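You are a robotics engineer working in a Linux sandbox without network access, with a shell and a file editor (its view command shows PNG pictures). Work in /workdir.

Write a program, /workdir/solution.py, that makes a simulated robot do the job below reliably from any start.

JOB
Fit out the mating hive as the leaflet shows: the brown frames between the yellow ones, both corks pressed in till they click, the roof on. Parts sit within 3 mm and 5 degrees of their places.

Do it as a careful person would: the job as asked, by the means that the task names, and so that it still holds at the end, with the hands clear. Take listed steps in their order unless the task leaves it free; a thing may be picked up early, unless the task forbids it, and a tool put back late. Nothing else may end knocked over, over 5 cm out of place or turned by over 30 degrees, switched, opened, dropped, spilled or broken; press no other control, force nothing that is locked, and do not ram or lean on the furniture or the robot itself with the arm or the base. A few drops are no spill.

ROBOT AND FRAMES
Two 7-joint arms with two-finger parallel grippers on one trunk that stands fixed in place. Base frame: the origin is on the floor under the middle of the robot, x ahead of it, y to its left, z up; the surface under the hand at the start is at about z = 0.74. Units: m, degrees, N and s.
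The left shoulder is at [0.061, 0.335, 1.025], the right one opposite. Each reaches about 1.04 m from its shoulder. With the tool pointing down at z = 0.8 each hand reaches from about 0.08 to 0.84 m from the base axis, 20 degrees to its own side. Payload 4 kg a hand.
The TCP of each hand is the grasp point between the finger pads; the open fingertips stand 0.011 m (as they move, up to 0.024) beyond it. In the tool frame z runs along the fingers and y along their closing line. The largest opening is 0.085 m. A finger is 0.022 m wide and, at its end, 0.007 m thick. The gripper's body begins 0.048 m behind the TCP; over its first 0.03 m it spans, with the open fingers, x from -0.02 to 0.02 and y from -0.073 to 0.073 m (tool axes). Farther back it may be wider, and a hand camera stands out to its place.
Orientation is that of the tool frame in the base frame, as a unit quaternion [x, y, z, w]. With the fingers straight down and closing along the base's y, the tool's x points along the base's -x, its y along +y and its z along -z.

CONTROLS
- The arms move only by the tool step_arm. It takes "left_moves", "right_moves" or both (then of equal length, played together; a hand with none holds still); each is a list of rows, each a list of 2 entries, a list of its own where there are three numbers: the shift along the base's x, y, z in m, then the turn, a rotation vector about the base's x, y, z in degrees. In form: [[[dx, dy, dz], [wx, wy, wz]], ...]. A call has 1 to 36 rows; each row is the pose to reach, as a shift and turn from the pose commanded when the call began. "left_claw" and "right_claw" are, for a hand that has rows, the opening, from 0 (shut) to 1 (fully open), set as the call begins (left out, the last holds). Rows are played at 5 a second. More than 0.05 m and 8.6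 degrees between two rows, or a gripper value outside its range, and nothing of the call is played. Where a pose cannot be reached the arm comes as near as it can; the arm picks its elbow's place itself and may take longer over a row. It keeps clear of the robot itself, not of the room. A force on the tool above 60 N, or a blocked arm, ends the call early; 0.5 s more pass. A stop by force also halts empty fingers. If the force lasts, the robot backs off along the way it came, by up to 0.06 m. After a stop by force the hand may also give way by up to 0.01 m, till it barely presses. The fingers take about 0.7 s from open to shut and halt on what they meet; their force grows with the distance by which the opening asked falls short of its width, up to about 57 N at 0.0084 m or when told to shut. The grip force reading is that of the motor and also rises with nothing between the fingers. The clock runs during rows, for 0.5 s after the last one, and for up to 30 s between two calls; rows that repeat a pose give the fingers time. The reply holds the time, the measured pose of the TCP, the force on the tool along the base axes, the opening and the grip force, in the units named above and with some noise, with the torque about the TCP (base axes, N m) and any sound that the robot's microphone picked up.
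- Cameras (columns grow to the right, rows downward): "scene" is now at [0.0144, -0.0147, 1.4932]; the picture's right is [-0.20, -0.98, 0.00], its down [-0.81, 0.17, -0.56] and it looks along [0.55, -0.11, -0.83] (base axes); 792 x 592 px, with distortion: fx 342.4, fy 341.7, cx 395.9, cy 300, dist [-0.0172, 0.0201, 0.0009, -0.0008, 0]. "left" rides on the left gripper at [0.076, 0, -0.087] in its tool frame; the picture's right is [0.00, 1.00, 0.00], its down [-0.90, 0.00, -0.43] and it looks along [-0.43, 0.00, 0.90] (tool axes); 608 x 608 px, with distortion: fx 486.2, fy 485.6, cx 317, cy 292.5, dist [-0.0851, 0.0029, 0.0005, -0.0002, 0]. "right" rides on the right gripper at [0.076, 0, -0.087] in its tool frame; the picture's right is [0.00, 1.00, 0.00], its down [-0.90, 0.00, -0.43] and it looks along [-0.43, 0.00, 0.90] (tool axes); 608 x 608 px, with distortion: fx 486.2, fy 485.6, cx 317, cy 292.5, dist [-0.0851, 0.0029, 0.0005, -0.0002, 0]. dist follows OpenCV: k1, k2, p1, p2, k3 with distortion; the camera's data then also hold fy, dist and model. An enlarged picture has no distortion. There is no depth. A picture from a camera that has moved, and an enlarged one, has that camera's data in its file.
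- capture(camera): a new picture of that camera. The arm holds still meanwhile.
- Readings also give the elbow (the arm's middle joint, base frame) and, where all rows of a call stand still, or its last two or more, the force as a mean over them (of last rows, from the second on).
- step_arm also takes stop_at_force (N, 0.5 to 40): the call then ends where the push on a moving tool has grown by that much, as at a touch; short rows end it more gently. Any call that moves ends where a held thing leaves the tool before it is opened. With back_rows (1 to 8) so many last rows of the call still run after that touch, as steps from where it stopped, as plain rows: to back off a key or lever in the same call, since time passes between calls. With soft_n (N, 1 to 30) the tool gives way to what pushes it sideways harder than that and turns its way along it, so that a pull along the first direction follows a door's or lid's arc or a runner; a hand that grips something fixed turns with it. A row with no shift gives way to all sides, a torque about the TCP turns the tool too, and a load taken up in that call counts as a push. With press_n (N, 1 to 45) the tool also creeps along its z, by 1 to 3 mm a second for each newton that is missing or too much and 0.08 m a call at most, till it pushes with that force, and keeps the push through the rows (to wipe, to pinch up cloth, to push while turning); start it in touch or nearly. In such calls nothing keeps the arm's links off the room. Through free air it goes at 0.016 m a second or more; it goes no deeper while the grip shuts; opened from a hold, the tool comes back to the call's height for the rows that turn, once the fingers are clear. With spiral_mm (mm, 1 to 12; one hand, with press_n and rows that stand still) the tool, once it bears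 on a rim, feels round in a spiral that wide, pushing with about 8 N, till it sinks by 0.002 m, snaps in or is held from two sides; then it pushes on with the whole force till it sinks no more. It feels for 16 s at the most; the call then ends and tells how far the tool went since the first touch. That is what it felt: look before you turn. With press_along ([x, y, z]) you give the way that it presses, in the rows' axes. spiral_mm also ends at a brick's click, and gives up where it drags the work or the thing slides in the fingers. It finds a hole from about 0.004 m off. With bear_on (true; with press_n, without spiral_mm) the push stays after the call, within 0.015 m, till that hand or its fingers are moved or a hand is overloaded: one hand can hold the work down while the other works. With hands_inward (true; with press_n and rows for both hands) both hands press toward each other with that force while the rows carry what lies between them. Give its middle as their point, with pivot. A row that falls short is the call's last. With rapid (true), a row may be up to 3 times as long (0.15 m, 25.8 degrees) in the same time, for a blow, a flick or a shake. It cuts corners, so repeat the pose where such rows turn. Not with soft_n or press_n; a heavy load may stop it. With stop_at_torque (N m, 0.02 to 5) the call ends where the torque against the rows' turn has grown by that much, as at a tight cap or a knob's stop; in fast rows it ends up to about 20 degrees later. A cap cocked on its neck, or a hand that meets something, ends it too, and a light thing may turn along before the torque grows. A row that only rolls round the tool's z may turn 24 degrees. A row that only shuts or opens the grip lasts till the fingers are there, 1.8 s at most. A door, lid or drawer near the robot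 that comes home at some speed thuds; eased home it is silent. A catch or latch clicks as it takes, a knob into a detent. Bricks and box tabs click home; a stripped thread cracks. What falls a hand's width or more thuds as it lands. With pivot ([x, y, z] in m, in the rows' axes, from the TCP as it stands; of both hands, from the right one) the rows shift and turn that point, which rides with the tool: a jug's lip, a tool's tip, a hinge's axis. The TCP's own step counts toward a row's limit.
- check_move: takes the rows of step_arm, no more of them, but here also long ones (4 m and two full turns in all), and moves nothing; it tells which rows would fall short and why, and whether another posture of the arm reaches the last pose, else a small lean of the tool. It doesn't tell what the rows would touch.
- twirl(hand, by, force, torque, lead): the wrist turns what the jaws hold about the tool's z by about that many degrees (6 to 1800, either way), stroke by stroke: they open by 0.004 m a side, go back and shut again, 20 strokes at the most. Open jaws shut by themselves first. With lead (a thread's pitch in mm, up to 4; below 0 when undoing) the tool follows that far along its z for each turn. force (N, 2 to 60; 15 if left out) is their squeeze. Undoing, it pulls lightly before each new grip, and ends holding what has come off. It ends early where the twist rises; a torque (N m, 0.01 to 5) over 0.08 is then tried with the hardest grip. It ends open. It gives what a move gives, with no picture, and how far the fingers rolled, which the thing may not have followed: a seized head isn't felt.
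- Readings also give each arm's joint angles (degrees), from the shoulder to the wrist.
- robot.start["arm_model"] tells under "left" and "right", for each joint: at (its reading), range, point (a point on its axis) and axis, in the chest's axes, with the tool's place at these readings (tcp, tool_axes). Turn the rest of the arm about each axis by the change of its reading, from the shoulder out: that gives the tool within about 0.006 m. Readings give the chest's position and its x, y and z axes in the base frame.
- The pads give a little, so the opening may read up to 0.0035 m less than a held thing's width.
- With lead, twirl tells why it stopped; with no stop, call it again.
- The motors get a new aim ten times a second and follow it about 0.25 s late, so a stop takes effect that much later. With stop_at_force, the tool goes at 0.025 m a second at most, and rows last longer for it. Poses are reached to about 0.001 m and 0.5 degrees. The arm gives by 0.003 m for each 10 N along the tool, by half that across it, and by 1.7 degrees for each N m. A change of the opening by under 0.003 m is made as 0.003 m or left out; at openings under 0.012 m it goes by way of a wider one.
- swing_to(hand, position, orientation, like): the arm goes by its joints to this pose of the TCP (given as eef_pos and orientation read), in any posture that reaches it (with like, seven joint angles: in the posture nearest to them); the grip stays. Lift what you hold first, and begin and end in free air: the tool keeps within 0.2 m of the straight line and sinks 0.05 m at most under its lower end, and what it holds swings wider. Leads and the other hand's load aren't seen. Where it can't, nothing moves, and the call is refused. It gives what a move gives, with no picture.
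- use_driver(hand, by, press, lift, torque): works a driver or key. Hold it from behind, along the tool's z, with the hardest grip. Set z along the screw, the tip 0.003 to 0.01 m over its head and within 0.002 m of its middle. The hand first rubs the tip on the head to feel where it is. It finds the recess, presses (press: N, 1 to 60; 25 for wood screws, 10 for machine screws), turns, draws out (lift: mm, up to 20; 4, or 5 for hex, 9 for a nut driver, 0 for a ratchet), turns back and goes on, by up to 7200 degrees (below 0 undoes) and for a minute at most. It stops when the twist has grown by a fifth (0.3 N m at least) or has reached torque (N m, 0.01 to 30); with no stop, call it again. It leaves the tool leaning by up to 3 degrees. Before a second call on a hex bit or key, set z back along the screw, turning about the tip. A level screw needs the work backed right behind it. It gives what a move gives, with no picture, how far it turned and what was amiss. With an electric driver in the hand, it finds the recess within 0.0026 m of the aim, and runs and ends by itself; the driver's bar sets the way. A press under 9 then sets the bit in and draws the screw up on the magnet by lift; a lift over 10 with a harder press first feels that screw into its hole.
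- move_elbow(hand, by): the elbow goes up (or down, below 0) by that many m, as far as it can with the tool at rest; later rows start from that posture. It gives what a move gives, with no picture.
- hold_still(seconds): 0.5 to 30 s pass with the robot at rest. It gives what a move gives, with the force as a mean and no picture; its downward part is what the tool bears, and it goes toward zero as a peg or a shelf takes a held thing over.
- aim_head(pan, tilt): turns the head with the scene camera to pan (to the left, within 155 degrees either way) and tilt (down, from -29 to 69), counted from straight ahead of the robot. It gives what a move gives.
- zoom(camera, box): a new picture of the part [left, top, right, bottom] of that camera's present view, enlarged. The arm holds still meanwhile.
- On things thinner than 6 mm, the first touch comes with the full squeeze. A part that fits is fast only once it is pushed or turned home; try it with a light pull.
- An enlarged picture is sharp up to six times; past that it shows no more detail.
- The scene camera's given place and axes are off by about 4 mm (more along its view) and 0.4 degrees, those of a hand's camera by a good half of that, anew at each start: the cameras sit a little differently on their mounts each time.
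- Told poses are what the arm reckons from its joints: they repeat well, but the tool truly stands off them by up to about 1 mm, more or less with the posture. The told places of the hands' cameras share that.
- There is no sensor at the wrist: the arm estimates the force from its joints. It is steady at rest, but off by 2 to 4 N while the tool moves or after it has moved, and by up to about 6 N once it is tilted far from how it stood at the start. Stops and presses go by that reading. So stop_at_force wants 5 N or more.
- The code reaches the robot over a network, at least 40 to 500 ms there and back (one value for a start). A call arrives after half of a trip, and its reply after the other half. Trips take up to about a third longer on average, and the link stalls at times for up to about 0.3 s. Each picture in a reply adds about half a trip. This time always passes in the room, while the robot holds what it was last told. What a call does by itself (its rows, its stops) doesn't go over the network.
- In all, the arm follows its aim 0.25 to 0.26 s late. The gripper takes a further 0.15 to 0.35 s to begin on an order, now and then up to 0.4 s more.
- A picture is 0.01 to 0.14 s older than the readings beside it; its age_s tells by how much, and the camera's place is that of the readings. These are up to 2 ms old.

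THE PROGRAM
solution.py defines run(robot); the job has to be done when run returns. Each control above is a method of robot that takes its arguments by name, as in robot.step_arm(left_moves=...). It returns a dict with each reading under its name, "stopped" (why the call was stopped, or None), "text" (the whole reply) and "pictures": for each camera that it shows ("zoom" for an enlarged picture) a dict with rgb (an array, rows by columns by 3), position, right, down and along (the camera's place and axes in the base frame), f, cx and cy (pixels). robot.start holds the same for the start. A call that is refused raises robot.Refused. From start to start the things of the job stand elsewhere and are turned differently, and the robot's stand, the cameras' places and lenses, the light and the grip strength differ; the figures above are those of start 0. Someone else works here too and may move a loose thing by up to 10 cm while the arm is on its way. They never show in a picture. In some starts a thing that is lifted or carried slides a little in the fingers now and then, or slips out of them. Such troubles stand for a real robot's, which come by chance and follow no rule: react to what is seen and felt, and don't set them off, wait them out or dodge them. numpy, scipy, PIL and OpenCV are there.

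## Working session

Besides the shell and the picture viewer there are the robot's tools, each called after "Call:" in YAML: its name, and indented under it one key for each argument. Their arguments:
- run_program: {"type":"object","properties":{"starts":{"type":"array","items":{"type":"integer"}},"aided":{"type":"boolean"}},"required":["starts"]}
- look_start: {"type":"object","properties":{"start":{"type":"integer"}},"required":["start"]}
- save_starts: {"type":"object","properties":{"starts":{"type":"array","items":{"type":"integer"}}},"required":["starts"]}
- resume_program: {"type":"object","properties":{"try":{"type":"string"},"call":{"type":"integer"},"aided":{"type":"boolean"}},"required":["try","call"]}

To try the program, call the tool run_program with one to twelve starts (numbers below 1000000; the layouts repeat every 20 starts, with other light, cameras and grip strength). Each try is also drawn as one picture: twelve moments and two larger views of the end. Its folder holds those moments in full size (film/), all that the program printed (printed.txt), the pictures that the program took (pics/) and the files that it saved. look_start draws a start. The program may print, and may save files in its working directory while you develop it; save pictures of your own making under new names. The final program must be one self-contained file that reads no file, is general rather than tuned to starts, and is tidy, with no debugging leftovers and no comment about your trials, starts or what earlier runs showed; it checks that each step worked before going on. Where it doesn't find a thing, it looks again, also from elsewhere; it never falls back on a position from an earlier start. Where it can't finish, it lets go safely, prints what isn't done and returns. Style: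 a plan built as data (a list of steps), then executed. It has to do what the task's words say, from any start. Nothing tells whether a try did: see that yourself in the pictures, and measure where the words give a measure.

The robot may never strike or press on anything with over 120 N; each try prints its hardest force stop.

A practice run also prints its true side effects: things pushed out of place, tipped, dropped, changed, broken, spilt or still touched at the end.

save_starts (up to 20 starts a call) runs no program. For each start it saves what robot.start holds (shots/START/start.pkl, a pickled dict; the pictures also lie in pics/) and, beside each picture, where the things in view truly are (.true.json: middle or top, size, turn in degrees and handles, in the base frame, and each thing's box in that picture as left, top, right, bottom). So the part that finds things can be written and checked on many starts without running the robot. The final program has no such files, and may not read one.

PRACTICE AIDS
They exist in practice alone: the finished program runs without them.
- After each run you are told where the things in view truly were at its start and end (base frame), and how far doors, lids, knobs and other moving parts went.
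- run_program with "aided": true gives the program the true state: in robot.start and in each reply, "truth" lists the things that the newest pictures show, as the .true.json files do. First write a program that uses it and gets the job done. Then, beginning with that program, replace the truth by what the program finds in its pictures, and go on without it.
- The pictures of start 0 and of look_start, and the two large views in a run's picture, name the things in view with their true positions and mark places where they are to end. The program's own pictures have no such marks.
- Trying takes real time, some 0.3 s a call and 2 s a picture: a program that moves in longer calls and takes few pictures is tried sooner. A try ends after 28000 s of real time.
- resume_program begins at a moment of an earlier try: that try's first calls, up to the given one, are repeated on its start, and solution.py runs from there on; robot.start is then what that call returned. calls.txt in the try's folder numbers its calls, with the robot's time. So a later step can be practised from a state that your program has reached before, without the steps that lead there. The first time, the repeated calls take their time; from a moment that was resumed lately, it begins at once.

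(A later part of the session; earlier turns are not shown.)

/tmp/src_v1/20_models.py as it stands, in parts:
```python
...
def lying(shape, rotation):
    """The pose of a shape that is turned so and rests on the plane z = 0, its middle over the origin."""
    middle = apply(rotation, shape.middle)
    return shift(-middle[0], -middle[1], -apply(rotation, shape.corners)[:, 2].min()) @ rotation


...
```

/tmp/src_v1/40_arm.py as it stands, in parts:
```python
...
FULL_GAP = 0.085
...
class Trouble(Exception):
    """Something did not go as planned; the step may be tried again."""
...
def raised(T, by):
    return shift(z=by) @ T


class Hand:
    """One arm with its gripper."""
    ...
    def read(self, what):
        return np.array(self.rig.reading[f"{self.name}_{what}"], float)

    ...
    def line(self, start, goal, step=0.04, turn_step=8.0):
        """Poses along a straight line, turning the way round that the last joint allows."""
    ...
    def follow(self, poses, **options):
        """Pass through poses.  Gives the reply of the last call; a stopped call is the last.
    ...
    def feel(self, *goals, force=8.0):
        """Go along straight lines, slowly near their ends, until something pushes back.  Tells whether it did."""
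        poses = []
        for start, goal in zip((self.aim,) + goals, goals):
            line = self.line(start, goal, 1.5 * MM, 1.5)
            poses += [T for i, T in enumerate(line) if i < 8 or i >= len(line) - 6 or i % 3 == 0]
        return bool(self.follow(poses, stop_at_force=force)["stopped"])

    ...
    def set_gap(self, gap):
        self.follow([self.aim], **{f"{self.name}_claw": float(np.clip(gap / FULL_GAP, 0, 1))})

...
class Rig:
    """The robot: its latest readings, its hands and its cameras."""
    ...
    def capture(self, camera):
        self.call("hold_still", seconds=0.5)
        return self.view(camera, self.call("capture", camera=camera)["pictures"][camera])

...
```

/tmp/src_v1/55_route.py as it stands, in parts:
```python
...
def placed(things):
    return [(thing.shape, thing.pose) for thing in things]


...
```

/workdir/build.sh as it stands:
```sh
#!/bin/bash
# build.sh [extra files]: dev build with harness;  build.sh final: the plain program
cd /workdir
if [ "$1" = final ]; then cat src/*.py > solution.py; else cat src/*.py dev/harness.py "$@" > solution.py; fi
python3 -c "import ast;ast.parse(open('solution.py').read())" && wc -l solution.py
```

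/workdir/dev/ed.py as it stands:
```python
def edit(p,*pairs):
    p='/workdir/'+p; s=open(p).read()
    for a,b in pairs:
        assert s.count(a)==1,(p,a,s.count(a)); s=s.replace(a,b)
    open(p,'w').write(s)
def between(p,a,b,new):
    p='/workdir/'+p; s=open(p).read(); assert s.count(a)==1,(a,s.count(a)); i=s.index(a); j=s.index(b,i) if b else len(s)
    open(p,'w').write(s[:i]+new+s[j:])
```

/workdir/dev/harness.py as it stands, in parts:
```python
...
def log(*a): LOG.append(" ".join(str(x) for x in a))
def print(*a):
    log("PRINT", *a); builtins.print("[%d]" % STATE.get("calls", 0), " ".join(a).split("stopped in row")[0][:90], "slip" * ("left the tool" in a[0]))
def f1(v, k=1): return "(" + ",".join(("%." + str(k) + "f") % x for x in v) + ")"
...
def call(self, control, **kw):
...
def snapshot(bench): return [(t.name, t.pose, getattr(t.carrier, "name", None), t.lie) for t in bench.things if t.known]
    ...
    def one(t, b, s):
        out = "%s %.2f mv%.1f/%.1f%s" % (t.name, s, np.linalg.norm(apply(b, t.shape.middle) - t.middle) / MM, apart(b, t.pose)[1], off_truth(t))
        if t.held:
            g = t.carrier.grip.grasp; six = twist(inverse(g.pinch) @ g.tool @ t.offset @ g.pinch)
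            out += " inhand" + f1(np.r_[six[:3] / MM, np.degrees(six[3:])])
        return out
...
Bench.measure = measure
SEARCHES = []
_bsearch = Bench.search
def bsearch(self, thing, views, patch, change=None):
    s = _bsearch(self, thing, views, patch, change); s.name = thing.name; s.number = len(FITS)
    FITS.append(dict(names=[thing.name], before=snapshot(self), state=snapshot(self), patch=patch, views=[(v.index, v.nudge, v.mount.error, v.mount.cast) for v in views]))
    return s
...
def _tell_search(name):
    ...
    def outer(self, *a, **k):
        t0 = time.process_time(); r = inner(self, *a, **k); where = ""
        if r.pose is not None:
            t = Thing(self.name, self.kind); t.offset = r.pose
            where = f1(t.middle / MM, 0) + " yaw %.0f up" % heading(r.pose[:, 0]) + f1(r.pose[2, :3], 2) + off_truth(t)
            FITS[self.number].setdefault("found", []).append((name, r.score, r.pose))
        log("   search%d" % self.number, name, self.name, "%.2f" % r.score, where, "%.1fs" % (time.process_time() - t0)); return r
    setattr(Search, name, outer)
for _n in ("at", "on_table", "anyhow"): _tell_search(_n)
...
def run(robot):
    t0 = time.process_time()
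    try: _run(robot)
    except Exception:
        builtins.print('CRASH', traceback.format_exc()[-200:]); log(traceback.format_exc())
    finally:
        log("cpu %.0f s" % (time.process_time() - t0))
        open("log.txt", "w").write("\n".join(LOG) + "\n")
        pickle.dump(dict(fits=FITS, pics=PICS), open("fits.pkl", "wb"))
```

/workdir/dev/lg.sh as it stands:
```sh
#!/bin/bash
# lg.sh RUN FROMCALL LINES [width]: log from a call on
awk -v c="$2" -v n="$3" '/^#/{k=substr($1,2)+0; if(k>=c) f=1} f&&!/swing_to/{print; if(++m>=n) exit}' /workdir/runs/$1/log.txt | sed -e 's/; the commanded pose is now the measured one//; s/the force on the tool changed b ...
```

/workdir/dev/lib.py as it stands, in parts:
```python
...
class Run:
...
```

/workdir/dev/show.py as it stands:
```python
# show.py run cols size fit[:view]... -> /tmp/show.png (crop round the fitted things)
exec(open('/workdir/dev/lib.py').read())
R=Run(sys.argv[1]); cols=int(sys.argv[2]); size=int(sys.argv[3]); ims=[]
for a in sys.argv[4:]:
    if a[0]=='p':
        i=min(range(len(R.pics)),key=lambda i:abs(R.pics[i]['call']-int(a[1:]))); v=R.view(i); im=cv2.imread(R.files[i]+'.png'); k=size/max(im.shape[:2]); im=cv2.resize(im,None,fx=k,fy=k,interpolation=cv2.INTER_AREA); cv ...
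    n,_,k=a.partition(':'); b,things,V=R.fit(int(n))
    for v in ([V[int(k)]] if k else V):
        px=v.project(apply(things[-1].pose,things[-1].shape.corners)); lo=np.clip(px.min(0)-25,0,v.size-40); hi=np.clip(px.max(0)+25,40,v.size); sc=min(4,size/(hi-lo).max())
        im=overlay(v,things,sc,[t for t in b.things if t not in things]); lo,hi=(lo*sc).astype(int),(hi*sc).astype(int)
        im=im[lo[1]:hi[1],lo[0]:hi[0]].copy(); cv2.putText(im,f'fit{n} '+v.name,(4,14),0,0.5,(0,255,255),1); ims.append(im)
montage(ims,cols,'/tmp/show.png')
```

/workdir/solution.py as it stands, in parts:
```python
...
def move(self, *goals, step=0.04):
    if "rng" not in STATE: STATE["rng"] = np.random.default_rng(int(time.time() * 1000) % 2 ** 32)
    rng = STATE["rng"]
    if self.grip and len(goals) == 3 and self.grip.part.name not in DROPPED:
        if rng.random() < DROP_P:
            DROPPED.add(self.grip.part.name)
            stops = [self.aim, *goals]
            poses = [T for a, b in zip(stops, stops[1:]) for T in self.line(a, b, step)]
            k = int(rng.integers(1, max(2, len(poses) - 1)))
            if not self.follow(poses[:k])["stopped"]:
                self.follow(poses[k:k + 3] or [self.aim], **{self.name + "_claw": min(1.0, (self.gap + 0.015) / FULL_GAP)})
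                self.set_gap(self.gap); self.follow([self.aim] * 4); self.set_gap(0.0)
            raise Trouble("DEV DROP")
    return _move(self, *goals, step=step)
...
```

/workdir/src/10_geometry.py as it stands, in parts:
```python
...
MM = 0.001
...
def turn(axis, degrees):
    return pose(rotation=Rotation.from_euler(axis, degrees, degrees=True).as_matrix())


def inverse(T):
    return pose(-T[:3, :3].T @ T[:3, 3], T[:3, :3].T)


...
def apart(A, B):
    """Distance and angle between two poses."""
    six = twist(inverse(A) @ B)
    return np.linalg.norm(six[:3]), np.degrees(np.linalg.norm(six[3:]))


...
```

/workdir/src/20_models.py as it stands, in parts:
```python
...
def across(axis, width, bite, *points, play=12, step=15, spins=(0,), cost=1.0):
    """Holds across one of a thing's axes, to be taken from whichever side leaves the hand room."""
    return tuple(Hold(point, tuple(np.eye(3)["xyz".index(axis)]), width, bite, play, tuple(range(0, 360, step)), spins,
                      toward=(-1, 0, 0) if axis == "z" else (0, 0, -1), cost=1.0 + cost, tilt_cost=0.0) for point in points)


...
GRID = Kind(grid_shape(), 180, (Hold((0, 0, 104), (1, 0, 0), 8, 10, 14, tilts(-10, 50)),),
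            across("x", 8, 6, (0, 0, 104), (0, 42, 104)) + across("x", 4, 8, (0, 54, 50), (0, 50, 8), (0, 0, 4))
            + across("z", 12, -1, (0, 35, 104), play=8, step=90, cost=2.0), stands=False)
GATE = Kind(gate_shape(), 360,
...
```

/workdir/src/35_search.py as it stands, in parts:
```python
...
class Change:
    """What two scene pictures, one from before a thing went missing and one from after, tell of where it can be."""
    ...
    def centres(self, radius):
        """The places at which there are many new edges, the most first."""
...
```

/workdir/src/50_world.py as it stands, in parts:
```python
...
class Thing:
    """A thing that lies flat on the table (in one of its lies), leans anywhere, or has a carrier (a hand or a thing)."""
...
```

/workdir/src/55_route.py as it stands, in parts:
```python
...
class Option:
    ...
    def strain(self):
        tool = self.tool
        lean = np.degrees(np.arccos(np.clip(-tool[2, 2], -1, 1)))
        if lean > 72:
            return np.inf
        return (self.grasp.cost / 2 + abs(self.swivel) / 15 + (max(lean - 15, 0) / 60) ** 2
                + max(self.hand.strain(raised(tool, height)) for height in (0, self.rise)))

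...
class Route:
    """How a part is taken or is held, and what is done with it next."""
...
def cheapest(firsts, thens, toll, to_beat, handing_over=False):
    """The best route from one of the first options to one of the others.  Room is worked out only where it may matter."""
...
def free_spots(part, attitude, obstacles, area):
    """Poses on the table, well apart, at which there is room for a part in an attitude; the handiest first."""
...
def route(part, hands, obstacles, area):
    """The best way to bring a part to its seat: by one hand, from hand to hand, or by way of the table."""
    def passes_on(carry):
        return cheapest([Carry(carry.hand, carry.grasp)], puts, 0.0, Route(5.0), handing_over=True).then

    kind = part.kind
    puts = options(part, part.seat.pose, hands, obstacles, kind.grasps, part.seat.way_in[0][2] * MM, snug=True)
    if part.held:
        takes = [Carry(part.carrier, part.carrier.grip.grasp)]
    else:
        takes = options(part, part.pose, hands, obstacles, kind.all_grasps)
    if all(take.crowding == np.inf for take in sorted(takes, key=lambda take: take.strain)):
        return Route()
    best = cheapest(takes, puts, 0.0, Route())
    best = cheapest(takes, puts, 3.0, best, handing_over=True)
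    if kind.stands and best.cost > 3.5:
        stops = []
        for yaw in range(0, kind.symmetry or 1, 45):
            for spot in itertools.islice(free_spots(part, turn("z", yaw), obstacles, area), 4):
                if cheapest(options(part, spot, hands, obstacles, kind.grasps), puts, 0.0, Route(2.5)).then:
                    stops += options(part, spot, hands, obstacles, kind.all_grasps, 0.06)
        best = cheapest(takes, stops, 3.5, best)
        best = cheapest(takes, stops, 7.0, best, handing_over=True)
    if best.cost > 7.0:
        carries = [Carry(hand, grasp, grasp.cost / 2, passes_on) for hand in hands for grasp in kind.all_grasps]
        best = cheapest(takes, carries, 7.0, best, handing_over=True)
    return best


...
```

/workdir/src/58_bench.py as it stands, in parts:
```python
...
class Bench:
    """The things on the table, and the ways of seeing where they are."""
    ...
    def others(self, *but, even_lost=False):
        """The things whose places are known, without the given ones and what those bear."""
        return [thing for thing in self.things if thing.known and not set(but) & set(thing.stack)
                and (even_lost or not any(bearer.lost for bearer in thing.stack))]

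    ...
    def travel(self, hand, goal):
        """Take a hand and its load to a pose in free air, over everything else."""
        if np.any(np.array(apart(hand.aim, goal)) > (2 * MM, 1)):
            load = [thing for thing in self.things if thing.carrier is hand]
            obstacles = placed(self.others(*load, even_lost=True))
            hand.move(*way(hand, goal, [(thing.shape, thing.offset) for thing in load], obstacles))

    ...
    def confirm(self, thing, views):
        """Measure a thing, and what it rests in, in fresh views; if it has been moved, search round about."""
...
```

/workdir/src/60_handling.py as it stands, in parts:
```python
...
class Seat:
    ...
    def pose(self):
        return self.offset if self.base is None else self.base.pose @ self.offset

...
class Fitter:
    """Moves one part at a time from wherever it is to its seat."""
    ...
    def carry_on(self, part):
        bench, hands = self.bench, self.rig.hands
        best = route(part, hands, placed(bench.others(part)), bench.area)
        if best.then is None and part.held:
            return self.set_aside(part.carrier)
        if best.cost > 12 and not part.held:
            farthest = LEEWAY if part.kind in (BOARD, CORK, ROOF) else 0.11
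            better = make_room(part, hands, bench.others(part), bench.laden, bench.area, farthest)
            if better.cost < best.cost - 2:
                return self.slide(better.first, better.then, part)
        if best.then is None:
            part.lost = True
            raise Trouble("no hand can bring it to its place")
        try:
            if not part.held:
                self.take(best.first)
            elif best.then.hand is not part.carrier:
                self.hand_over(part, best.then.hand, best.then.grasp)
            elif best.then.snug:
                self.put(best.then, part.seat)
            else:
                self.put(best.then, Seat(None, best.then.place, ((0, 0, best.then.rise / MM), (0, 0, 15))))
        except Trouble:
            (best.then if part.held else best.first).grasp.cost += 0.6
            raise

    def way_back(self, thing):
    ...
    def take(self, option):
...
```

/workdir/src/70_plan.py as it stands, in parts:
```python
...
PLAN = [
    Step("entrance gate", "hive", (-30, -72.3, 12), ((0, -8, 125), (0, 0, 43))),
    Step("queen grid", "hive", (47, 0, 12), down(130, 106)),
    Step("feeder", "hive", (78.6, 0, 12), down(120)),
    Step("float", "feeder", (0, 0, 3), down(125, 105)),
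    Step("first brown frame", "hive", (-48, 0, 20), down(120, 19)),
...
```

```bash
cd /workdir && cat > /tmp/e.py <<'EOF'
exec(open('dev/ed.py').read())
edit('src/20_models.py',('across("z", 12, -1, (0, 35, 104), play=8, step=90, cost=2.0)','across("z", 12, 0, (0, 35, 104), play=8, step=90, cost=8.0)'))
edit('src/55_route.py',
('''    """The best way to bring a part to its seat: by one hand, from hand to hand, or by way of the table."""''',
'''    """The best way to bring a part to its seat: by one hand, from hand to hand, or by way of the table.

    If there is none, it is at least taken out of its spot, to be laid down in a better one.
    """'''),
('''    if all(take.crowding == np.inf for take in sorted(takes, key=lambda take: take.strain)):
        return Route()
    best = cheapest(takes, puts, 0.0, Route())
''','''    easiest = next((take for take in sorted(takes, key=lambda take: take.strain) if take.crowding < np.inf), None)
    if easiest is None:
        return Route()
    best = cheapest(takes, puts, 0.0, Route() if part.held else Route(18.0, easiest, easiest))
'''))
edit('src/60_handling.py',
('''            (best.then if part.held else best.first).grasp.cost += 0.6
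            raise
''','''            failed = (best.then if part.held else best.first).grasp
            for grasp in part.kind.all_grasps:
                grasp.cost += 0.5 * (grasp.hold is failed.hold) + 0.5 * (grasp is failed)
            raise
'''))
EOF
python3 /tmp/e.py
cat > dev/drop.py <<'EOF'


# ===== dev only: let go of parts on the way, to practise recovery =====
DROP_P = 0.5; DROPPED = set(); DROP_ONLY = None; DROP_TABLE = False; STOP_AFTER = None
_move = Hand.move
def move(self, *goals, step=0.04):
    if "rng" not in STATE: STATE["rng"] = np.random.default_rng(int(time.time() * 1000) % 2 ** 32)
    rng = STATE["rng"]
    if self.grip and len(goals) == 3 and self.grip.part.name not in DROPPED and (not DROP_ONLY or self.grip.part.name in DROP_ONLY):
        if rng.random() < DROP_P:
            part = self.grip.part; DROPPED.add(part.name)
            if DROP_TABLE:
                b = STATE["bench"]; att = lying(part.shape, -part.pose[2, :3]); att = pose(rotation=part.pose[:3, :3] @ att[:3, :3].T) @ att
                spots = [raised(s, 0.06) @ turn("y", rng.choice([-25, 25])) @ inverse(part.offset) for s in itertools.islice(free_spots(part, att, placed(b.others(part)), b.area), 4)]
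                b.travel(self, min(spots, key=lambda T: self.strain(T) + 3 * rng.random())); poses = []; k = 0
            else:
                stops = [self.aim, *goals]
                poses = [T for a, b in zip(stops, stops[1:]) for T in self.line(a, b, step)]
                k = int(rng.integers(1, max(2, len(poses) - 1)))
            if not k or not self.follow(poses[:k])["stopped"]:
                self.follow(poses[k:k + 3] or [self.aim], **{self.name + "_claw": min(1.0, (self.gap + 0.015) / FULL_GAP)})
                self.set_gap(self.gap); self.follow([self.aim] * 4); self.set_gap(0.0)
            raise Trouble("DEV DROP")
    return _move(self, *goals, step=step)
Hand.move = move
_advance3 = Fitter.advance
def advance(self, part):
    STATE["bench"] = self.bench; names = [s.part for s in PLAN]
    if STOP_AFTER and names.index(part.name) > names.index(STOP_AFTER): raise SystemError("dev stop")
    _advance3(self, part)
Fitter.advance = advance
EOF
python3 - <<'EOF'
exec(open('/workdir/dev/ed.py').read())
edit('dev/harness.py',
('''    FITS.append(dict(names=[thing.name], before=snapshot(self), state=snapshot(self), patch=patch,''','''    FITS.append(dict(names=[thing.name], before=snapshot(self), state=snapshot(self), patch=patch, change=change and change.record, haunts=[b.pose @ o for b, o in thing.haunts if b.known],'''),
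('''SEARCHES = []
''','''_change = Change.__init__
def change_init(self, before, after, former, known):
    _change(self, before, after, former, known); self.record = (before.index, after.index, former[1])
    log("   change", "%.0f marks" % (self.weight * len(self.marks)), *[f1(c / MM, 0) for c in itertools.islice(self.centres(former[0].radius), 3)])
Change.__init__ = change_init
'''),
('''        log("   search%d" % self.number, name,''','''        if r.score > 0.1 or name == "anyhow": log("   search%d" % self.number, name,'''),
('''builtins.print("[%d]" % STATE.get("calls", 0), " ".join(a).split("stopped in row")[0][:90], "slip" * ("left the tool" in a[0]))''',
 '''builtins.print("[%d]" % STATE.get("calls", 0), " ".join(a).split("stopped in row")[0][:60], "slip" * ("left the tool" in a[0]))'''),
('''builtins.print('CRASH', traceback.format_exc()[-200:])''','''builtins.print('CRASH', traceback.format_exc()[-200:] if "dev stop" not in traceback.format_exc() else "(dev stop)")'''))
EOF
echo 'DROP_ONLY={"queen grid","feeder"}; DROP_P=1; DROP_TABLE=True; STOP_AFTER="feeder"' > /tmp/cfg.py; ./build.sh dev/drop.py /tmp/cfg.py
```

```text
2483 solution.py
```

Call:
run_program:
  starts: [0,3,6]
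  aided: true

```text
start 0: the program ran to its end; ended at 265 s after 114 calls; force stops 0; side effects: none; picture: runs/015_start0/film.png
truly, at the start (base frame, m): mating hive middle [0.568, -0.096, 0.802], turned -79.0 degrees; foundation frame middle [0.558, 0.212, 0.811], turned -82.0 degrees; comb frame middle [0.545, 0.311, 0.811], turned -82.0 degrees; comb frame middle [0.552, 0.261, 0.811], turned -82.0 degrees; foundation frame middle [0.565, 0.162, 0.811], turned -82.0 degrees; queen grid middle [0.571, 0.121, 0.807], turned -82.0 degrees; syrup feeder middle [0.383, 0.233, 0.79], turned 30.0 degrees; feeder float middle [0.387, -0.024, 0.791], turned 116.0 degrees; entrance gate middle [0.79, 0.121, 0.745], turned 0.0 degrees; crown board middle [0.641, -0.402, 0.752], turned -90.0 degrees; hive roof middle [0.434, -0.433, 0.781], turned -96.0 degrees; feed hole cork middle [0.393, -0.147, 0.751], turned -79.0 degrees; feed hole cork middle [0.328, -0.164, 0.751], turned -86.0 degrees; gate rest middle [0.41, 0.065, 0.753], turned -90.0 degrees; frame holder middle [0.557, 0.221, 0.802], turned -82.0 degrees
truly, at the end (base frame, m): mating hive middle [0.568, -0.096, 0.802], turned -79.0 degrees; foundation frame middle [0.558, 0.212, 0.811], turned -82.0 degrees; comb frame middle [0.545, 0.311, 0.811], turned -82.0 degrees; comb frame middle [0.552, 0.261, 0.811], turned -82.0 degrees; foundation frame middle [0.565, 0.162, 0.811], turned -82.0 degrees; queen grid middle [0.413, -0.142, 0.759], turned 170.0 degrees; syrup feeder middle [0.383, 0.233, 0.79], turned 30.0 degrees; feeder float middle [0.387, -0.024, 0.791], turned 116.0 degrees; entrance gate middle [0.495, -0.079, 0.783], turned -79.0 degrees; crown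 board middle [0.641, -0.402, 0.752], turned -90.0 degrees; hive roof middle [0.434, -0.433, 0.781], turned -96.0 degrees; feed hole cork middle [0.384, -0.145, 0.753], turned -88.0 degrees; feed hole cork middle [0.328, -0.164, 0.751], turned -86.0 degrees; gate rest middle [0.41, 0.065, 0.753], turned -90.0 degrees
[104] queen grid: DEV DROP 
CRASH  likely=True),
               *(search.on_table(thing.kind.lies if thing.seat else [thing.lie], [view]) for view in fresh))
TypeError: '>' not supported between instances of 'Sighting' and 'NoneType'

start 3: the program ran to its end; ended at 266 s after 115 calls; force stops 0; side effects: none; picture: runs/015_start3/film.png
truly, at the start (base frame, m): mating hive middle [0.451, -0.072, 0.802], turned -91.0 degrees; foundation frame middle [0.593, 0.232, 0.811], turned -87.0 degrees; comb frame middle [0.587, 0.332, 0.811], turned -87.0 degrees; comb frame middle [0.59, 0.282, 0.811], turned -87.0 degrees; foundation frame middle [0.596, 0.182, 0.811], turned -87.0 degrees; queen grid middle [0.599, 0.14, 0.807], turned -87.0 degrees; syrup feeder middle [0.327, 0.403, 0.79], turned 151.0 degrees; feeder float middle [0.359, 0.244, 0.791], turned 109.0 degrees; entrance gate middle [0.296, -0.014, 0.745], turned 148.0 degrees; crown board middle [0.712, -0.339, 0.752], turned -180.0 degrees; hive roof middle [0.36, -0.377, 0.781], turned -90.0 degrees; feed hole cork middle [0.276, -0.085, 0.751], turned -83.0 degrees; feed hole cork middle [0.301, -0.185, 0.751], turned -121.0 degrees; frame holder middle [0.593, 0.242, 0.802], turned -87.0 degrees; gate rest middle [0.36, 0.115, 0.753], turned -90.0 degrees; leaflet middle [0.819, 0.001, 0.873], turned -85.0 degrees
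truly, at the end (base frame, m): mating hive middle [0.451, -0.072, 0.802], turned -91.0 degrees; foundation frame middle [0.593, 0.232, 0.811], turned -87.0 degrees; comb frame middle [0.587, 0.332, 0.811], turned -87.0 degrees; comb frame middle [0.59, 0.282, 0.811], turned -87.0 degrees; foundation frame middle [0.596, 0.182, 0.811], turned -87.0 degrees; queen grid middle [0.554, 0.089, 0.765], turned -94.0 degrees; syrup feeder middle [0.327, 0.403, 0.79], turned 151.0 degrees; feeder float middle [0.359, 0.244, 0.791], turned 109.0 degrees; entrance gate middle [0.383, -0.041, 0.783], turned -91.0 degrees; crown board middle [0.712, -0.339, 0.752], turned -180.0 degrees; hive roof middle [0.36, -0.377, 0.781], turned -90.0 degrees; feed hole cork middle [0.276, -0.085, 0.751], turned -83.0 degrees; feed hole cork middle [0.301, -0.185, 0.751], turned -121.0 degrees; leaflet middle [0.819, 0.001, 0.873], turned -85.0 degrees; frame holder middle [0.593, 0.242, 0.802], turned -87.0 degrees; gate rest middle [0.36, 0.115, 0.753], turned -90.0 degrees
[105] queen grid: DEV DROP 
CRASH  * (self.lie is not None) < other.score + 0.03 * (other.lie is not None)
                                                        ^^^^^^^^^^^
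AttributeError: 'NoneType' object has no attribute 'score'

start 6: the program ran to its end; ended at 247 s after 115 calls; force stops 0; side effects: none; picture: runs/015_start6/film.png
truly, at the start (base frame, m): mating hive middle [0.482, -0.115, 0.802], turned -92.0 degrees; foundation frame middle [0.601, 0.194, 0.811], turned -117.0 degrees; comb frame middle [0.646, 0.283, 0.811], turned -117.0 degrees; comb frame middle [0.623, 0.238, 0.811], turned -117.0 degrees; foundation frame middle [0.578, 0.149, 0.811], turned -117.0 degrees; queen grid middle [0.559, 0.112, 0.807], turned -117.0 degrees; syrup feeder middle [0.402, 0.257, 0.79], turned 176.0 degrees; feeder float middle [0.308, -0.024, 0.791], turned 124.0 degrees; entrance gate middle [0.329, 0.158, 0.745], turned -81.0 degrees; crown board middle [0.731, -0.439, 0.752], turned 2.0 degrees; hive roof middle [0.403, -0.413, 0.781], turned -78.0 degrees; feed hole cork middle [0.327, -0.155, 0.751], turned -113.0 degrees; feed hole cork middle [0.322, -0.215, 0.751], turned 134.0 degrees; gate rest middle [0.36, 0.065, 0.753], turned -90.0 degrees; frame holder middle [0.605, 0.203, 0.802], turned -117.0 degrees
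truly, at the end (base frame, m): mating hive middle [0.483, -0.115, 0.802], turned -92.0 degrees; foundation frame middle [0.601, 0.194, 0.811], turned -117.0 degrees; comb frame middle [0.646, 0.283, 0.811], turned -117.0 degrees; comb frame middle [0.623, 0.238, 0.811], turned -117.0 degrees; foundation frame middle [0.578, 0.149, 0.811], turned -117.0 degrees; queen grid middle [0.385, 0.185, 0.795], turned -124.0 degrees; syrup feeder middle [0.404, 0.259, 0.79], turned 176.0 degrees; feeder float middle [0.308, -0.024, 0.791], turned 124.0 degrees; entrance gate middle [0.415, -0.083, 0.783], turned -92.0 degrees; crown board middle [0.731, -0.439, 0.752], turned 2.0 degrees; hive roof middle [0.403, -0.413, 0.781], turned -78.0 degrees; feed hole cork middle [0.327, -0.155, 0.751], turned -113.0 degrees; feed hole cork middle [0.322, -0.215, 0.751], turned 134.0 degrees; frame holder middle [0.605, 0.203, 0.802], turned -117.0 degrees; gate rest middle [0.36, 0.065, 0.753], turned -90.0 degrees
[105] queen grid: DEV DROP 
CRASH  likely=True),
               *(search.on_table(thing.kind.lies if thing.seat else [thing.lie], [view]) for view in fresh))
TypeError: '>' not supported between instances of 'Sighting' and 'NoneType'
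```

```bash
cd /workdir && python3 - <<'EOF'
exec(open('/workdir/dev/ed.py').read())
edit('dev/harness.py',('''"%.1fs" % (time.process_time() - t0)); return r''','''"%.1fs" % (time.process_time() - t0))
        return r'''))
EOF
./build.sh dev/drop.py /tmp/cfg.py; grep -h change runs/015_start*/log.txt
```

```text
2484 solution.py
   change 1311 marks (415,-144,742) (148,443,740)
    best = max(best, self.look_for(thing, point, change))
    sighting = self.sight(thing, views, views, around(point, 0.18), change)
   change 730 marks (562,99,745)
    best = max(best, self.look_for(thing, point, change))
    sighting = self.sight(thing, views, views, around(point, 0.18), change)
   change 1511 marks (413,198,762) (-10,563,740) (593,119,770)
    best = max(best, self.look_for(thing, point, change))
    sighting = self.sight(thing, views, views, around(point, 0.18), change)
```

Call:
run_program:
  starts: [0,3,6]
  aided: true

```text
start 0: the program ran to its end; ended at 1342 s after 445 calls; force stops 0; side effects: none; picture: runs/016_start0/film.png
truly, at the start (base frame, m): mating hive middle [0.568, -0.096, 0.802], turned -79.0 degrees; foundation frame middle [0.558, 0.212, 0.811], turned -82.0 degrees; comb frame middle [0.545, 0.311, 0.811], turned -82.0 degrees; comb frame middle [0.552, 0.261, 0.811], turned -82.0 degrees; foundation frame middle [0.565, 0.162, 0.811], turned -82.0 degrees; queen grid middle [0.571, 0.121, 0.807], turned -82.0 degrees; syrup feeder middle [0.383, 0.233, 0.79], turned 30.0 degrees; feeder float middle [0.387, -0.024, 0.791], turned 116.0 degrees; entrance gate middle [0.79, 0.121, 0.745], turned 0.0 degrees; crown board middle [0.641, -0.402, 0.752], turned -90.0 degrees; hive roof middle [0.434, -0.433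, 0.781], turned -96.0 degrees; feed hole cork middle [0.393, -0.147, 0.751], turned -79.0 degrees; feed hole cork middle [0.328, -0.164, 0.751], turned -86.0 degrees; gate rest middle [0.41, 0.065, 0.753], turned -90.0 degrees; frame holder middle [0.557, 0.221, 0.802], turned -82.0 degrees
truly, at the end (base frame, m): mating hive middle [0.568, -0.096, 0.802], turned -79.0 degrees; foundation frame middle [0.573, 0.243, 0.811], turned -82.0 degrees; comb frame middle [0.56, 0.342, 0.811], turned -82.0 degrees; comb frame middle [0.566, 0.293, 0.811], turned -82.0 degrees; foundation frame middle [0.58, 0.194, 0.811], turned -82.0 degrees; queen grid middle [0.492, 0.062, 0.743], turned -78.0 degrees; syrup feeder middle [0.361, 0.269, 0.79], turned 29.0 degrees; feeder float middle [0.387, -0.024, 0.791], turned 116.0 degrees; entrance gate middle [0.495, -0.081, 0.783], turned -79.0 degrees; crown board middle [0.641, -0.402, 0.752], turned -90.0 degrees; hive roof middle [0.434, -0.433, 0.781], turned -96.0 degrees; feed hole cork middle [0.393, -0.147, 0.751], turned -79.0 degrees; feed hole cork middle [0.328, -0.164, 0.751], turned -86.0 degrees
[104] queen grid: DEV DROP 
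[133] queen grid: the fingers did not close on it 
[150] queen grid: the fingers did not close on it 
[184] queen grid: it lies elsewhere than was thought 
[214] queen grid: the queen grid is not where it was 
[242] queen grid: the fingers did not close on it 
[259] queen grid: the fingers did not close on it 
[276] queen grid: the fingers did not close on it 
[293] queen grid: the fingers did not close on it 
[310] queen grid: the fingers did not close on it 
[319] queen grid: it lies elsewhere than was thought 
[335] queen grid: the fingers did not close on it 
[344] queen grid: it lies elsewhere than was thought 
[359] queen grid: the fingers did not close on it 
[376] queen grid: the fingers did not close on it 
[393] queen grid: the fingers did not close on it 
[410] queen grid: the fingers did not close on it 
[425] queen grid: the fingers met something on their way down 
[442] queen grid: the fingers did not close on it 
[445] Not done: queen grid, feeder, float, first brown frame, seco

start 3: the program ran to its end; ended at 1306 s after 482 calls; force stops 0; side effects: none; picture: runs/016_start3/film.png
truly, at the start (base frame, m): mating hive middle [0.451, -0.072, 0.802], turned -91.0 degrees; foundation frame middle [0.593, 0.232, 0.811], turned -87.0 degrees; comb frame middle [0.587, 0.332, 0.811], turned -87.0 degrees; comb frame middle [0.59, 0.282, 0.811], turned -87.0 degrees; foundation frame middle [0.596, 0.182, 0.811], turned -87.0 degrees; queen grid middle [0.599, 0.14, 0.807], turned -87.0 degrees; syrup feeder middle [0.327, 0.403, 0.79], turned 151.0 degrees; feeder float middle [0.359, 0.244, 0.791], turned 109.0 degrees; entrance gate middle [0.296, -0.014, 0.745], turned 148.0 degrees; crown board middle [0.712, -0.339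, 0.752], turned -180.0 degrees; hive roof middle [0.36, -0.377, 0.781], turned -90.0 degrees; feed hole cork middle [0.276, -0.085, 0.751], turned -83.0 degrees; feed hole cork middle [0.301, -0.185, 0.751], turned -121.0 degrees; frame holder middle [0.593, 0.242, 0.802], turned -87.0 degrees; gate rest middle [0.36, 0.115, 0.753], turned -90.0 degrees; leaflet middle [0.819, 0.001, 0.873], turned -85.0 degrees
truly, at the end (base frame, m): mating hive middle [0.505, -0.115, 0.802], turned -91.0 degrees; foundation frame middle [0.593, 0.232, 0.811], turned -87.0 degrees; comb frame middle [0.587, 0.332, 0.811], turned -87.0 degrees; comb frame middle [0.59, 0.282, 0.811], turned -87.0 degrees; foundation frame middle [0.596, 0.182, 0.811], turned -87.0 degrees; queen grid middle [0.442, 0.157, 0.743], turned -77.0 degrees; syrup feeder middle [0.327, 0.403, 0.79], turned 151.0 degrees; feeder float middle [0.359, 0.244, 0.791], turned 109.0 degrees; entrance gate middle [0.438, -0.083, 0.783], turned -91.0 degrees; crown board middle [0.712, -0.339, 0.752], turned -180.0 degrees; hive roof middle [0.36, -0.377, 0.781], turned -90.0 degrees; feed hole cork middle [0.276, -0.085, 0.751], turned -83.0 degrees; feed hole cork middle [0.301, -0.185, 0.751], turned -121.0 degrees
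[105] queen grid: DEV DROP 
[155] queen grid: the fingers did not close on it 
[172] queen grid: the fingers did not close on it 
[190] queen grid: the fingers did not close on it 
[207] queen grid: the fingers did not close on it 
[224] queen grid: the fingers did not close on it 
[241] queen grid: the fingers did not close on it 
[258] queen grid: the fingers did not close on it 
[275] queen grid: the fingers did not close on it 
[292] queen grid: the fingers did not close on it 
[309] queen grid: the fingers did not close on it 
[326] queen grid: the fingers did not close on it 
[343] queen grid: the fingers did not close on it 
[360] queen grid: the fingers did not close on it 
[377] queen grid: the fingers did not close on it 
[394] queen grid: the fingers did not close on it 
[411] queen grid: the fingers did not close on it 
[428] queen grid: the fingers did not close on it 
[445] queen grid: the fingers did not close on it 
[462] queen grid: the fingers did not close on it 
[479] queen grid: the fingers did not close on it 
[482] Not done: queen grid, feeder, float, first brown frame, seco

start 6: the program ran to its end; ended at 947 s after 331 calls; force stops 0; side effects: none; picture: runs/016_start6/film.png
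truly, at the start (base frame, m): mating hive middle [0.482, -0.115, 0.802], turned -92.0 degrees; foundation frame middle [0.601, 0.194, 0.811], turned -117.0 degrees; comb frame middle [0.646, 0.283, 0.811], turned -117.0 degrees; comb frame middle [0.623, 0.238, 0.811], turned -117.0 degrees; foundation frame middle [0.578, 0.149, 0.811], turned -117.0 degrees; queen grid middle [0.559, 0.112, 0.807], turned -117.0 degrees; syrup feeder middle [0.402, 0.257, 0.79], turned 176.0 degrees; feeder float middle [0.308, -0.024, 0.791], turned 124.0 degrees; entrance gate middle [0.329, 0.158, 0.745], turned -81.0 degrees; crown board middle [0.731, -0.439, 0.752], turned 2.0 degrees; hive roof middle [0.403, -0.413, 0.781], turned -78.0 degrees; feed hole cork middle [0.327, -0.155, 0.751], turned -113.0 degrees; feed hole cork middle [0.322, -0.215, 0.751], turned 134.0 degrees; gate rest middle [0.36, 0.065, 0.753], turned -90.0 degrees; frame holder middle [0.605, 0.203, 0.802], turned -117.0 degrees
truly, at the end (base frame, m): mating hive middle [0.505, -0.141, 0.802], turned -92.0 degrees; foundation frame middle [0.601, 0.194, 0.811], turned -117.0 degrees; comb frame middle [0.646, 0.283, 0.811], turned -117.0 degrees; comb frame middle [0.623, 0.238, 0.811], turned -117.0 degrees; foundation frame middle [0.578, 0.149, 0.811], turned -117.0 degrees; queen grid middle [0.52, -0.188, 0.807], turned -92.0 degrees; syrup feeder middle [0.688, -0.043, 0.762], turned -3.0 degrees; feeder float middle [0.308, -0.024, 0.791], turned 124.0 degrees; entrance gate middle [0.438, -0.109, 0.783], turned -92.0 degrees; crown board middle [0.731, -0.439, 0.752], turned 2.0 degrees; hive roof middle [0.403, -0.413, 0.781], turned -78.0 degrees; feed hole cork middle [0.327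, -0.155, 0.751], turned -113.0 degrees; feed hole cork middle [0.322, -0.215, 0.751], turned 134.0 degrees
[105] queen grid: DEV DROP 
[206] feeder: DEV DROP 
[219] feeder: no hand can bring it to its place 
[230] feeder: no hand can bring it to its place 
[241] feeder: no hand can bring it to its place 
[252] feeder: no hand can bring it to its place 
[263] feeder: no hand can bring it to its place 
[274] feeder: no hand can bring it to its place 
[285] feeder: no hand can bring it to its place 
[296] feeder: no hand can bring it to its place 
[307] feeder: no hand can bring it to its place 
[318] feeder: no hand can bring it to its place 
[329] feeder: no hand can bring it to its place 
[331] Not done: feeder, float, first brown frame, second brown fra
```

```bash
cd /workdir; dev/lg.sh 016_start3 155 22 190; python3 dev/show.py 016_start3 3 440 $(grep -B1 -A0 "" runs/016_start3/log.txt | awk '/^#16[0-9]/{f=1} f&&/^   fit/{print substr($1,4); if(++n==3) exit}') 2>&1 | tail -3
```

```text
#155 t383 L n3 d(-0.2,0.9,23.8)  at(412,64,793) err(0.3,0.3,-1.0) 0.2deg F(-1,-0,-2) gap20.2
PRINT queen grid: the fingers did not close on it
#156 t386 L n9 d(0.0,0.0,121.0)  at(412,65,914) err(0.1,0.8,-0.6) 0.4deg F(1,1,-2) gap20.2 j(26,26,-14,100,7,54,-46)
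===== queen grid cpu 83
  > take queen grid left cost 8.3 (0, 35, 104) tilt 1 strain 5.0 crowd 0.0 drop 0 swivel 0
#157 t390 L n16 d(-131.6,485.6,205.1)  at(280,550,1119) err(-0.4,0.5,-1.2) 0.2deg F(1,0,-1) gap20.2 j(-21,-1,24,94,0,87,25)
#161 t394 L n1 d(0.0,0.0,0.0) claw=0.24 at(280,550,1120) err(0.0,0.0,0.0) 0.0deg F(1,0,-2) gap20.2
#162 t398 L n16 d(131.8,-486.1,-201.5)  at(412,63,918) err(0.1,-0.9,-0.1) 0.4deg F(-1,2,1) gap20.2 j(26,26,-14,99,7,55,-46)
   fit53 tol1.5 queen grid 0.80 mv2.0/0.1 e(0.3,-0.2,0.4)/0.3
#165 t408 L n36 d(0.5,1.8,-123.4) force=8.0 at(413,66,795) err(0.5,0.1,0.0) 0.3deg F(-0,0,1) gap20.2 j(28,38,-11,107,10,36,-48)
#166 t409 L n1 d(-0.1,0.0,-1.5) force=8.0 at(412,65,794) err(-0.2,-0.5,0.4) 0.3deg F(-0,-0,1) gap20.2
   fit54 tol1.5 queen grid 0.78 mv1.0/0.1 e(-0.3,-0.5,1.1)/-3.9
#169 t415 L n16 d(-0.5,-0.7,-24.3) force=8.0 at(412,65,770) err(0.1,-0.1,1.0) 0.3deg F(-1,0,3) gap20.2
#170 t416 L n1 d(0.0,0.0,0.0) claw=0.0 at(412,64,772) err(0.9,-1.4,2.7) 0.3deg F(-0,0,6) gap0.0
#171 t418 L n1 d(0.0,0.0,0.0) claw=0.24 at(412,64,772) err(0.6,-0.9,2.4) 0.2deg F(0,1,-0) gap20.2
#172 t419 L n3 d(-0.3,1.0,23.8)  at(412,66,793) err(-0.0,0.8,-1.2) 0.3deg F(-0,0,-1) gap20.2
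PRINT queen grid: the fingers did not close on it
#173 t422 L n9 d(0.0,0.0,121.1)  at(412,67,915) err(-0.0,0.8,-0.5) 0.4deg F(0,0,-2) gap20.2 j(27,26,-13,100,6,54,-46)
===== queen grid cpu 83
  > take queen grid right cost 8.7 (0, 35, 104) tilt 1 strain 5.1 crowd 0.0 drop 0 swivel 0
#174 t426 L n16 d(-131.6,484.1,205.0)  at(280,551,1119) err(-0.5,0.7,-1.0) 0.3deg F(-0,-1,0) gap20.2 j(-20,-1,25,94,0,87,25)
#178 t431 R n1 d(0.0,0.0,0.0) claw=0.24 at(280,-550,1121) err(0.0,0.0,-0.1) 0.1deg F(1,0,-0) gap20.9
```

View /tmp/show.png

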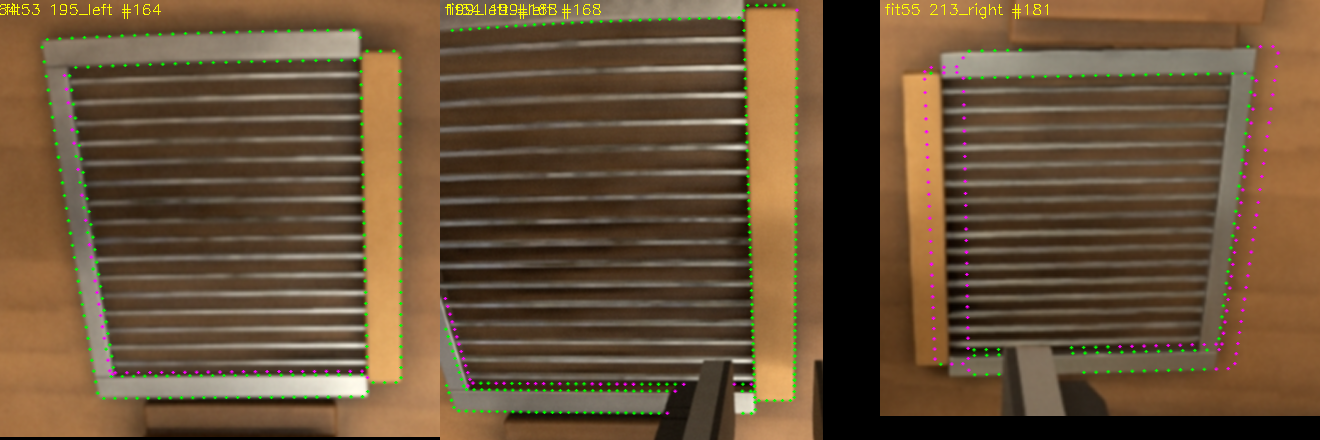

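```bash
cd /workdir && python3 - <<'EOF' > /tmp/exp.py
exec(open('/workdir/dev/lib.py').read())
R=Run('016_start3'); F=R.fits[54]; v=F['views'][0]; T=[x for x in F['state'] if x[0]=='queen grid'][0]
print("ERR=np.array(%r); CAST=np.array(%r); GT=np.array(%r); GLIE=np.array(%r)"%(v[2].tolist(),v[3].tolist(),T[1].tolist(),T[3].tolist()))
EOF
cat >> /tmp/exp.py <<'EOF'
VARIANTS=[(0,15,0),(0,30,0),(12,15,0),(0,15,10.5),(12,25,10.5),(-8,20,0)]
def _run(robot):
    rb=type("R",(),{})(); robot.start.setdefault("pictures",{})
    if "scene" not in robot.start["pictures"]: robot.start["pictures"]["scene"]=robot.capture(camera="scene")["pictures"]["scene"]
    if "chest position" not in robot.start: robot.start["chest position"]=[0,0,1.0246]
    rig=Rig(robot); rig.mounts["left"].error=ERR; rig.mounts["left"].cast=CAST
    g=Thing("queen grid",GRID); g.offset=GT; g.lie=GLIE; b=Bench(rig,[g]); h=rig.hands[0]; R0=h.pose
    grasp=min([x for x in GRID.all_grasps if x.hold.point==(0,35,104)],key=lambda x:min(apart(g.pose@k@x.tool,R0)[1] for k in GRID.turns))
    alike=min(GRID.turns,key=lambda k:apart(g.pose@k@grasp.tool,R0)[1])
    for roll,force,gap in VARIANTS:
        h.set_gap(0.024); h.move(raised(g.pose@alike@grasp.tool,0.07)); b.confirm(g,[rig.capture("left")])
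        P=g.pose@alike; pin=P@grasp.pinch; out=P[:3,2]; sign=np.sign(out@pin[:3,1])
        tool=pin@turn("x",sign*roll)@inverse(grasp.pinch)@grasp.tool
        h.move(raised(tool,0.012),step=0.02); h.feel(raised(tool,-0.004)); z0=h.pose[2,3]
        r=h.follow([h.aim]*8,press_n=force); z1=h.pose[2,3]; h.aim=h.pose
        r=h.follow([h.aim]*8,press_n=force,left_claw=gap/85); z2=h.pose[2,3]; g1=h.gap; h.aim=h.pose
        h.follow(h.line(h.aim,raised(h.aim,0.04),0.004)); rig.call("hold_still",seconds=1.0); g2=h.gap; rig.capture("left"); rig.capture("scene")
        builtins.print(roll,force,gap,"lean out %.2f"%(-tool[:3,2]@out),"z %.1f %.1f %.1f gap %.1f %.1f"%(z0/MM,z1/MM,z2/MM,g1/MM,g2/MM))
        if g2>0.005: h.feel(raised(h.aim,-0.04))
        h.set_gap(0.024); h.move(raised(h.aim,0.06))
EOF
./build.sh /tmp/exp.py
```

```text
2473 solution.py
```

Call:
resume_program:
  try: "016_start3"
  call: 166
  aided: true

```text
start 3: the program ran to its end; ended at 557 s after 99 calls; force stops 0; side effects: none; picture: runs/017_start3/film.png
truly, at the start (base frame, m): mating hive middle [0.451, -0.072, 0.802], turned -91.0 degrees; foundation frame middle [0.593, 0.232, 0.811], turned -87.0 degrees; comb frame middle [0.587, 0.332, 0.811], turned -87.0 degrees; comb frame middle [0.59, 0.282, 0.811], turned -87.0 degrees; foundation frame middle [0.596, 0.182, 0.811], turned -87.0 degrees; queen grid middle [0.599, 0.14, 0.807], turned -87.0 degrees; syrup feeder middle [0.327, 0.403, 0.79], turned 151.0 degrees; feeder float middle [0.359, 0.244, 0.791], turned 109.0 degrees; entrance gate middle [0.296, -0.014, 0.745], turned 148.0 degrees; crown board middle [0.712, -0.339, 0.752], turned -180.0 degrees; hive roof middle [0.36, -0.377,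 0.781], turned -90.0 degrees; feed hole cork middle [0.276, -0.085, 0.751], turned -83.0 degrees; feed hole cork middle [0.301, -0.185, 0.751], turned -121.0 degrees; frame holder middle [0.593, 0.242, 0.802], turned -87.0 degrees; gate rest middle [0.36, 0.115, 0.753], turned -90.0 degrees; leaflet middle [0.819, 0.001, 0.873], turned -85.0 degrees
truly, at the end (base frame, m): mating hive middle [0.505, -0.115, 0.802], turned -91.0 degrees; foundation frame middle [0.593, 0.232, 0.811], turned -87.0 degrees; comb frame middle [0.587, 0.332, 0.811], turned -87.0 degrees; comb frame middle [0.59, 0.282, 0.811], turned -87.0 degrees; foundation frame middle [0.596, 0.182, 0.811], turned -87.0 degrees; queen grid middle [0.445, 0.111, 0.743], turned -87.0 degrees; syrup feeder middle [0.327, 0.403, 0.79], turned 151.0 degrees; feeder float middle [0.359, 0.244, 0.791], turned 109.0 degrees; entrance gate middle [0.438, -0.083, 0.783], turned -91.0 degrees; crown board middle [0.712, -0.339, 0.752], turned -180.0 degrees; hive roof middle [0.36, -0.377, 0.781], turned -90.0 degrees; feed hole cork middle [0.276, -0.085, 0.751], turned -83.0 degrees; feed hole cork middle [0.301, -0.185, 0.751], turned -121.0 degrees; gate rest middle [0.361, 0.115, 0.753], turned -87.0 degrees; frame holder middle [0.593, 0.242, 0.802], turned -87.0 degrees; leaflet middle [0.819, 0.001, 0.873], turned -85.0 degrees
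0 15 0 lean out 0.00 z 770.3 770.1 771.8 gap 0.0 0.0
0 30 0 lean out 0.00 z 770.3 769.7 772.0 gap 0.0 0.0
12 15 0 lean out 0.21 z 766.6 766.4 770.8 gap 0.0 0.0
0 15 10.5 lean out 0.00 z 770.2 769.9 770.6 gap 11.2 10.1
12 25 10.5 lean out 0.21 z 767.0 766.3 767.6 gap 12.2 12.2
-8 20 0 lean out -0.14 z 777.9 771.3 771.5 gap 0.0 0.0
```

```bash
cd /workdir && ls runs/017_start3/pics/*.png | sed 's/.*\///' | tr '\n' ' '; python3 - <<'EOF'
import cv2,glob,numpy as np
F=sorted(glob.glob('/workdir/runs/017_start3/pics/*.png'),key=lambda f:int(f.split('/')[-1].split('_')[0]))
F=[f for f in F][-9:-3]
ims=[]
for f in F:
    im=cv2.imread(f)
    if 'scene' in f: im=cv2.resize(im[220:370,260:410],(400,400),interpolation=cv2.INTER_CUBIC)
    else: im=cv2.resize(im,(400,400),interpolation=cv2.INTER_AREA)
    cv2.putText(im,f.split('/')[-1],(4,14),0,0.5,(0,255,255),1); ims.append(im)
cv2.imwrite('/tmp/show.png',np.vstack([np.hstack(ims[:3]),np.hstack(ims[3:])]))
EOF
```

```text
201_scene.png 205_left.png 213_left.png 216_scene.png 222_left.png 230_left.png 233_scene.png 239_left.png 247_left.png 249_scene.png 255_left.png 263_left.png 265_scene.png 272_left.png 280_left.png 283_scene.png 290_left.png 298_left.png 300_scene.png 
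```

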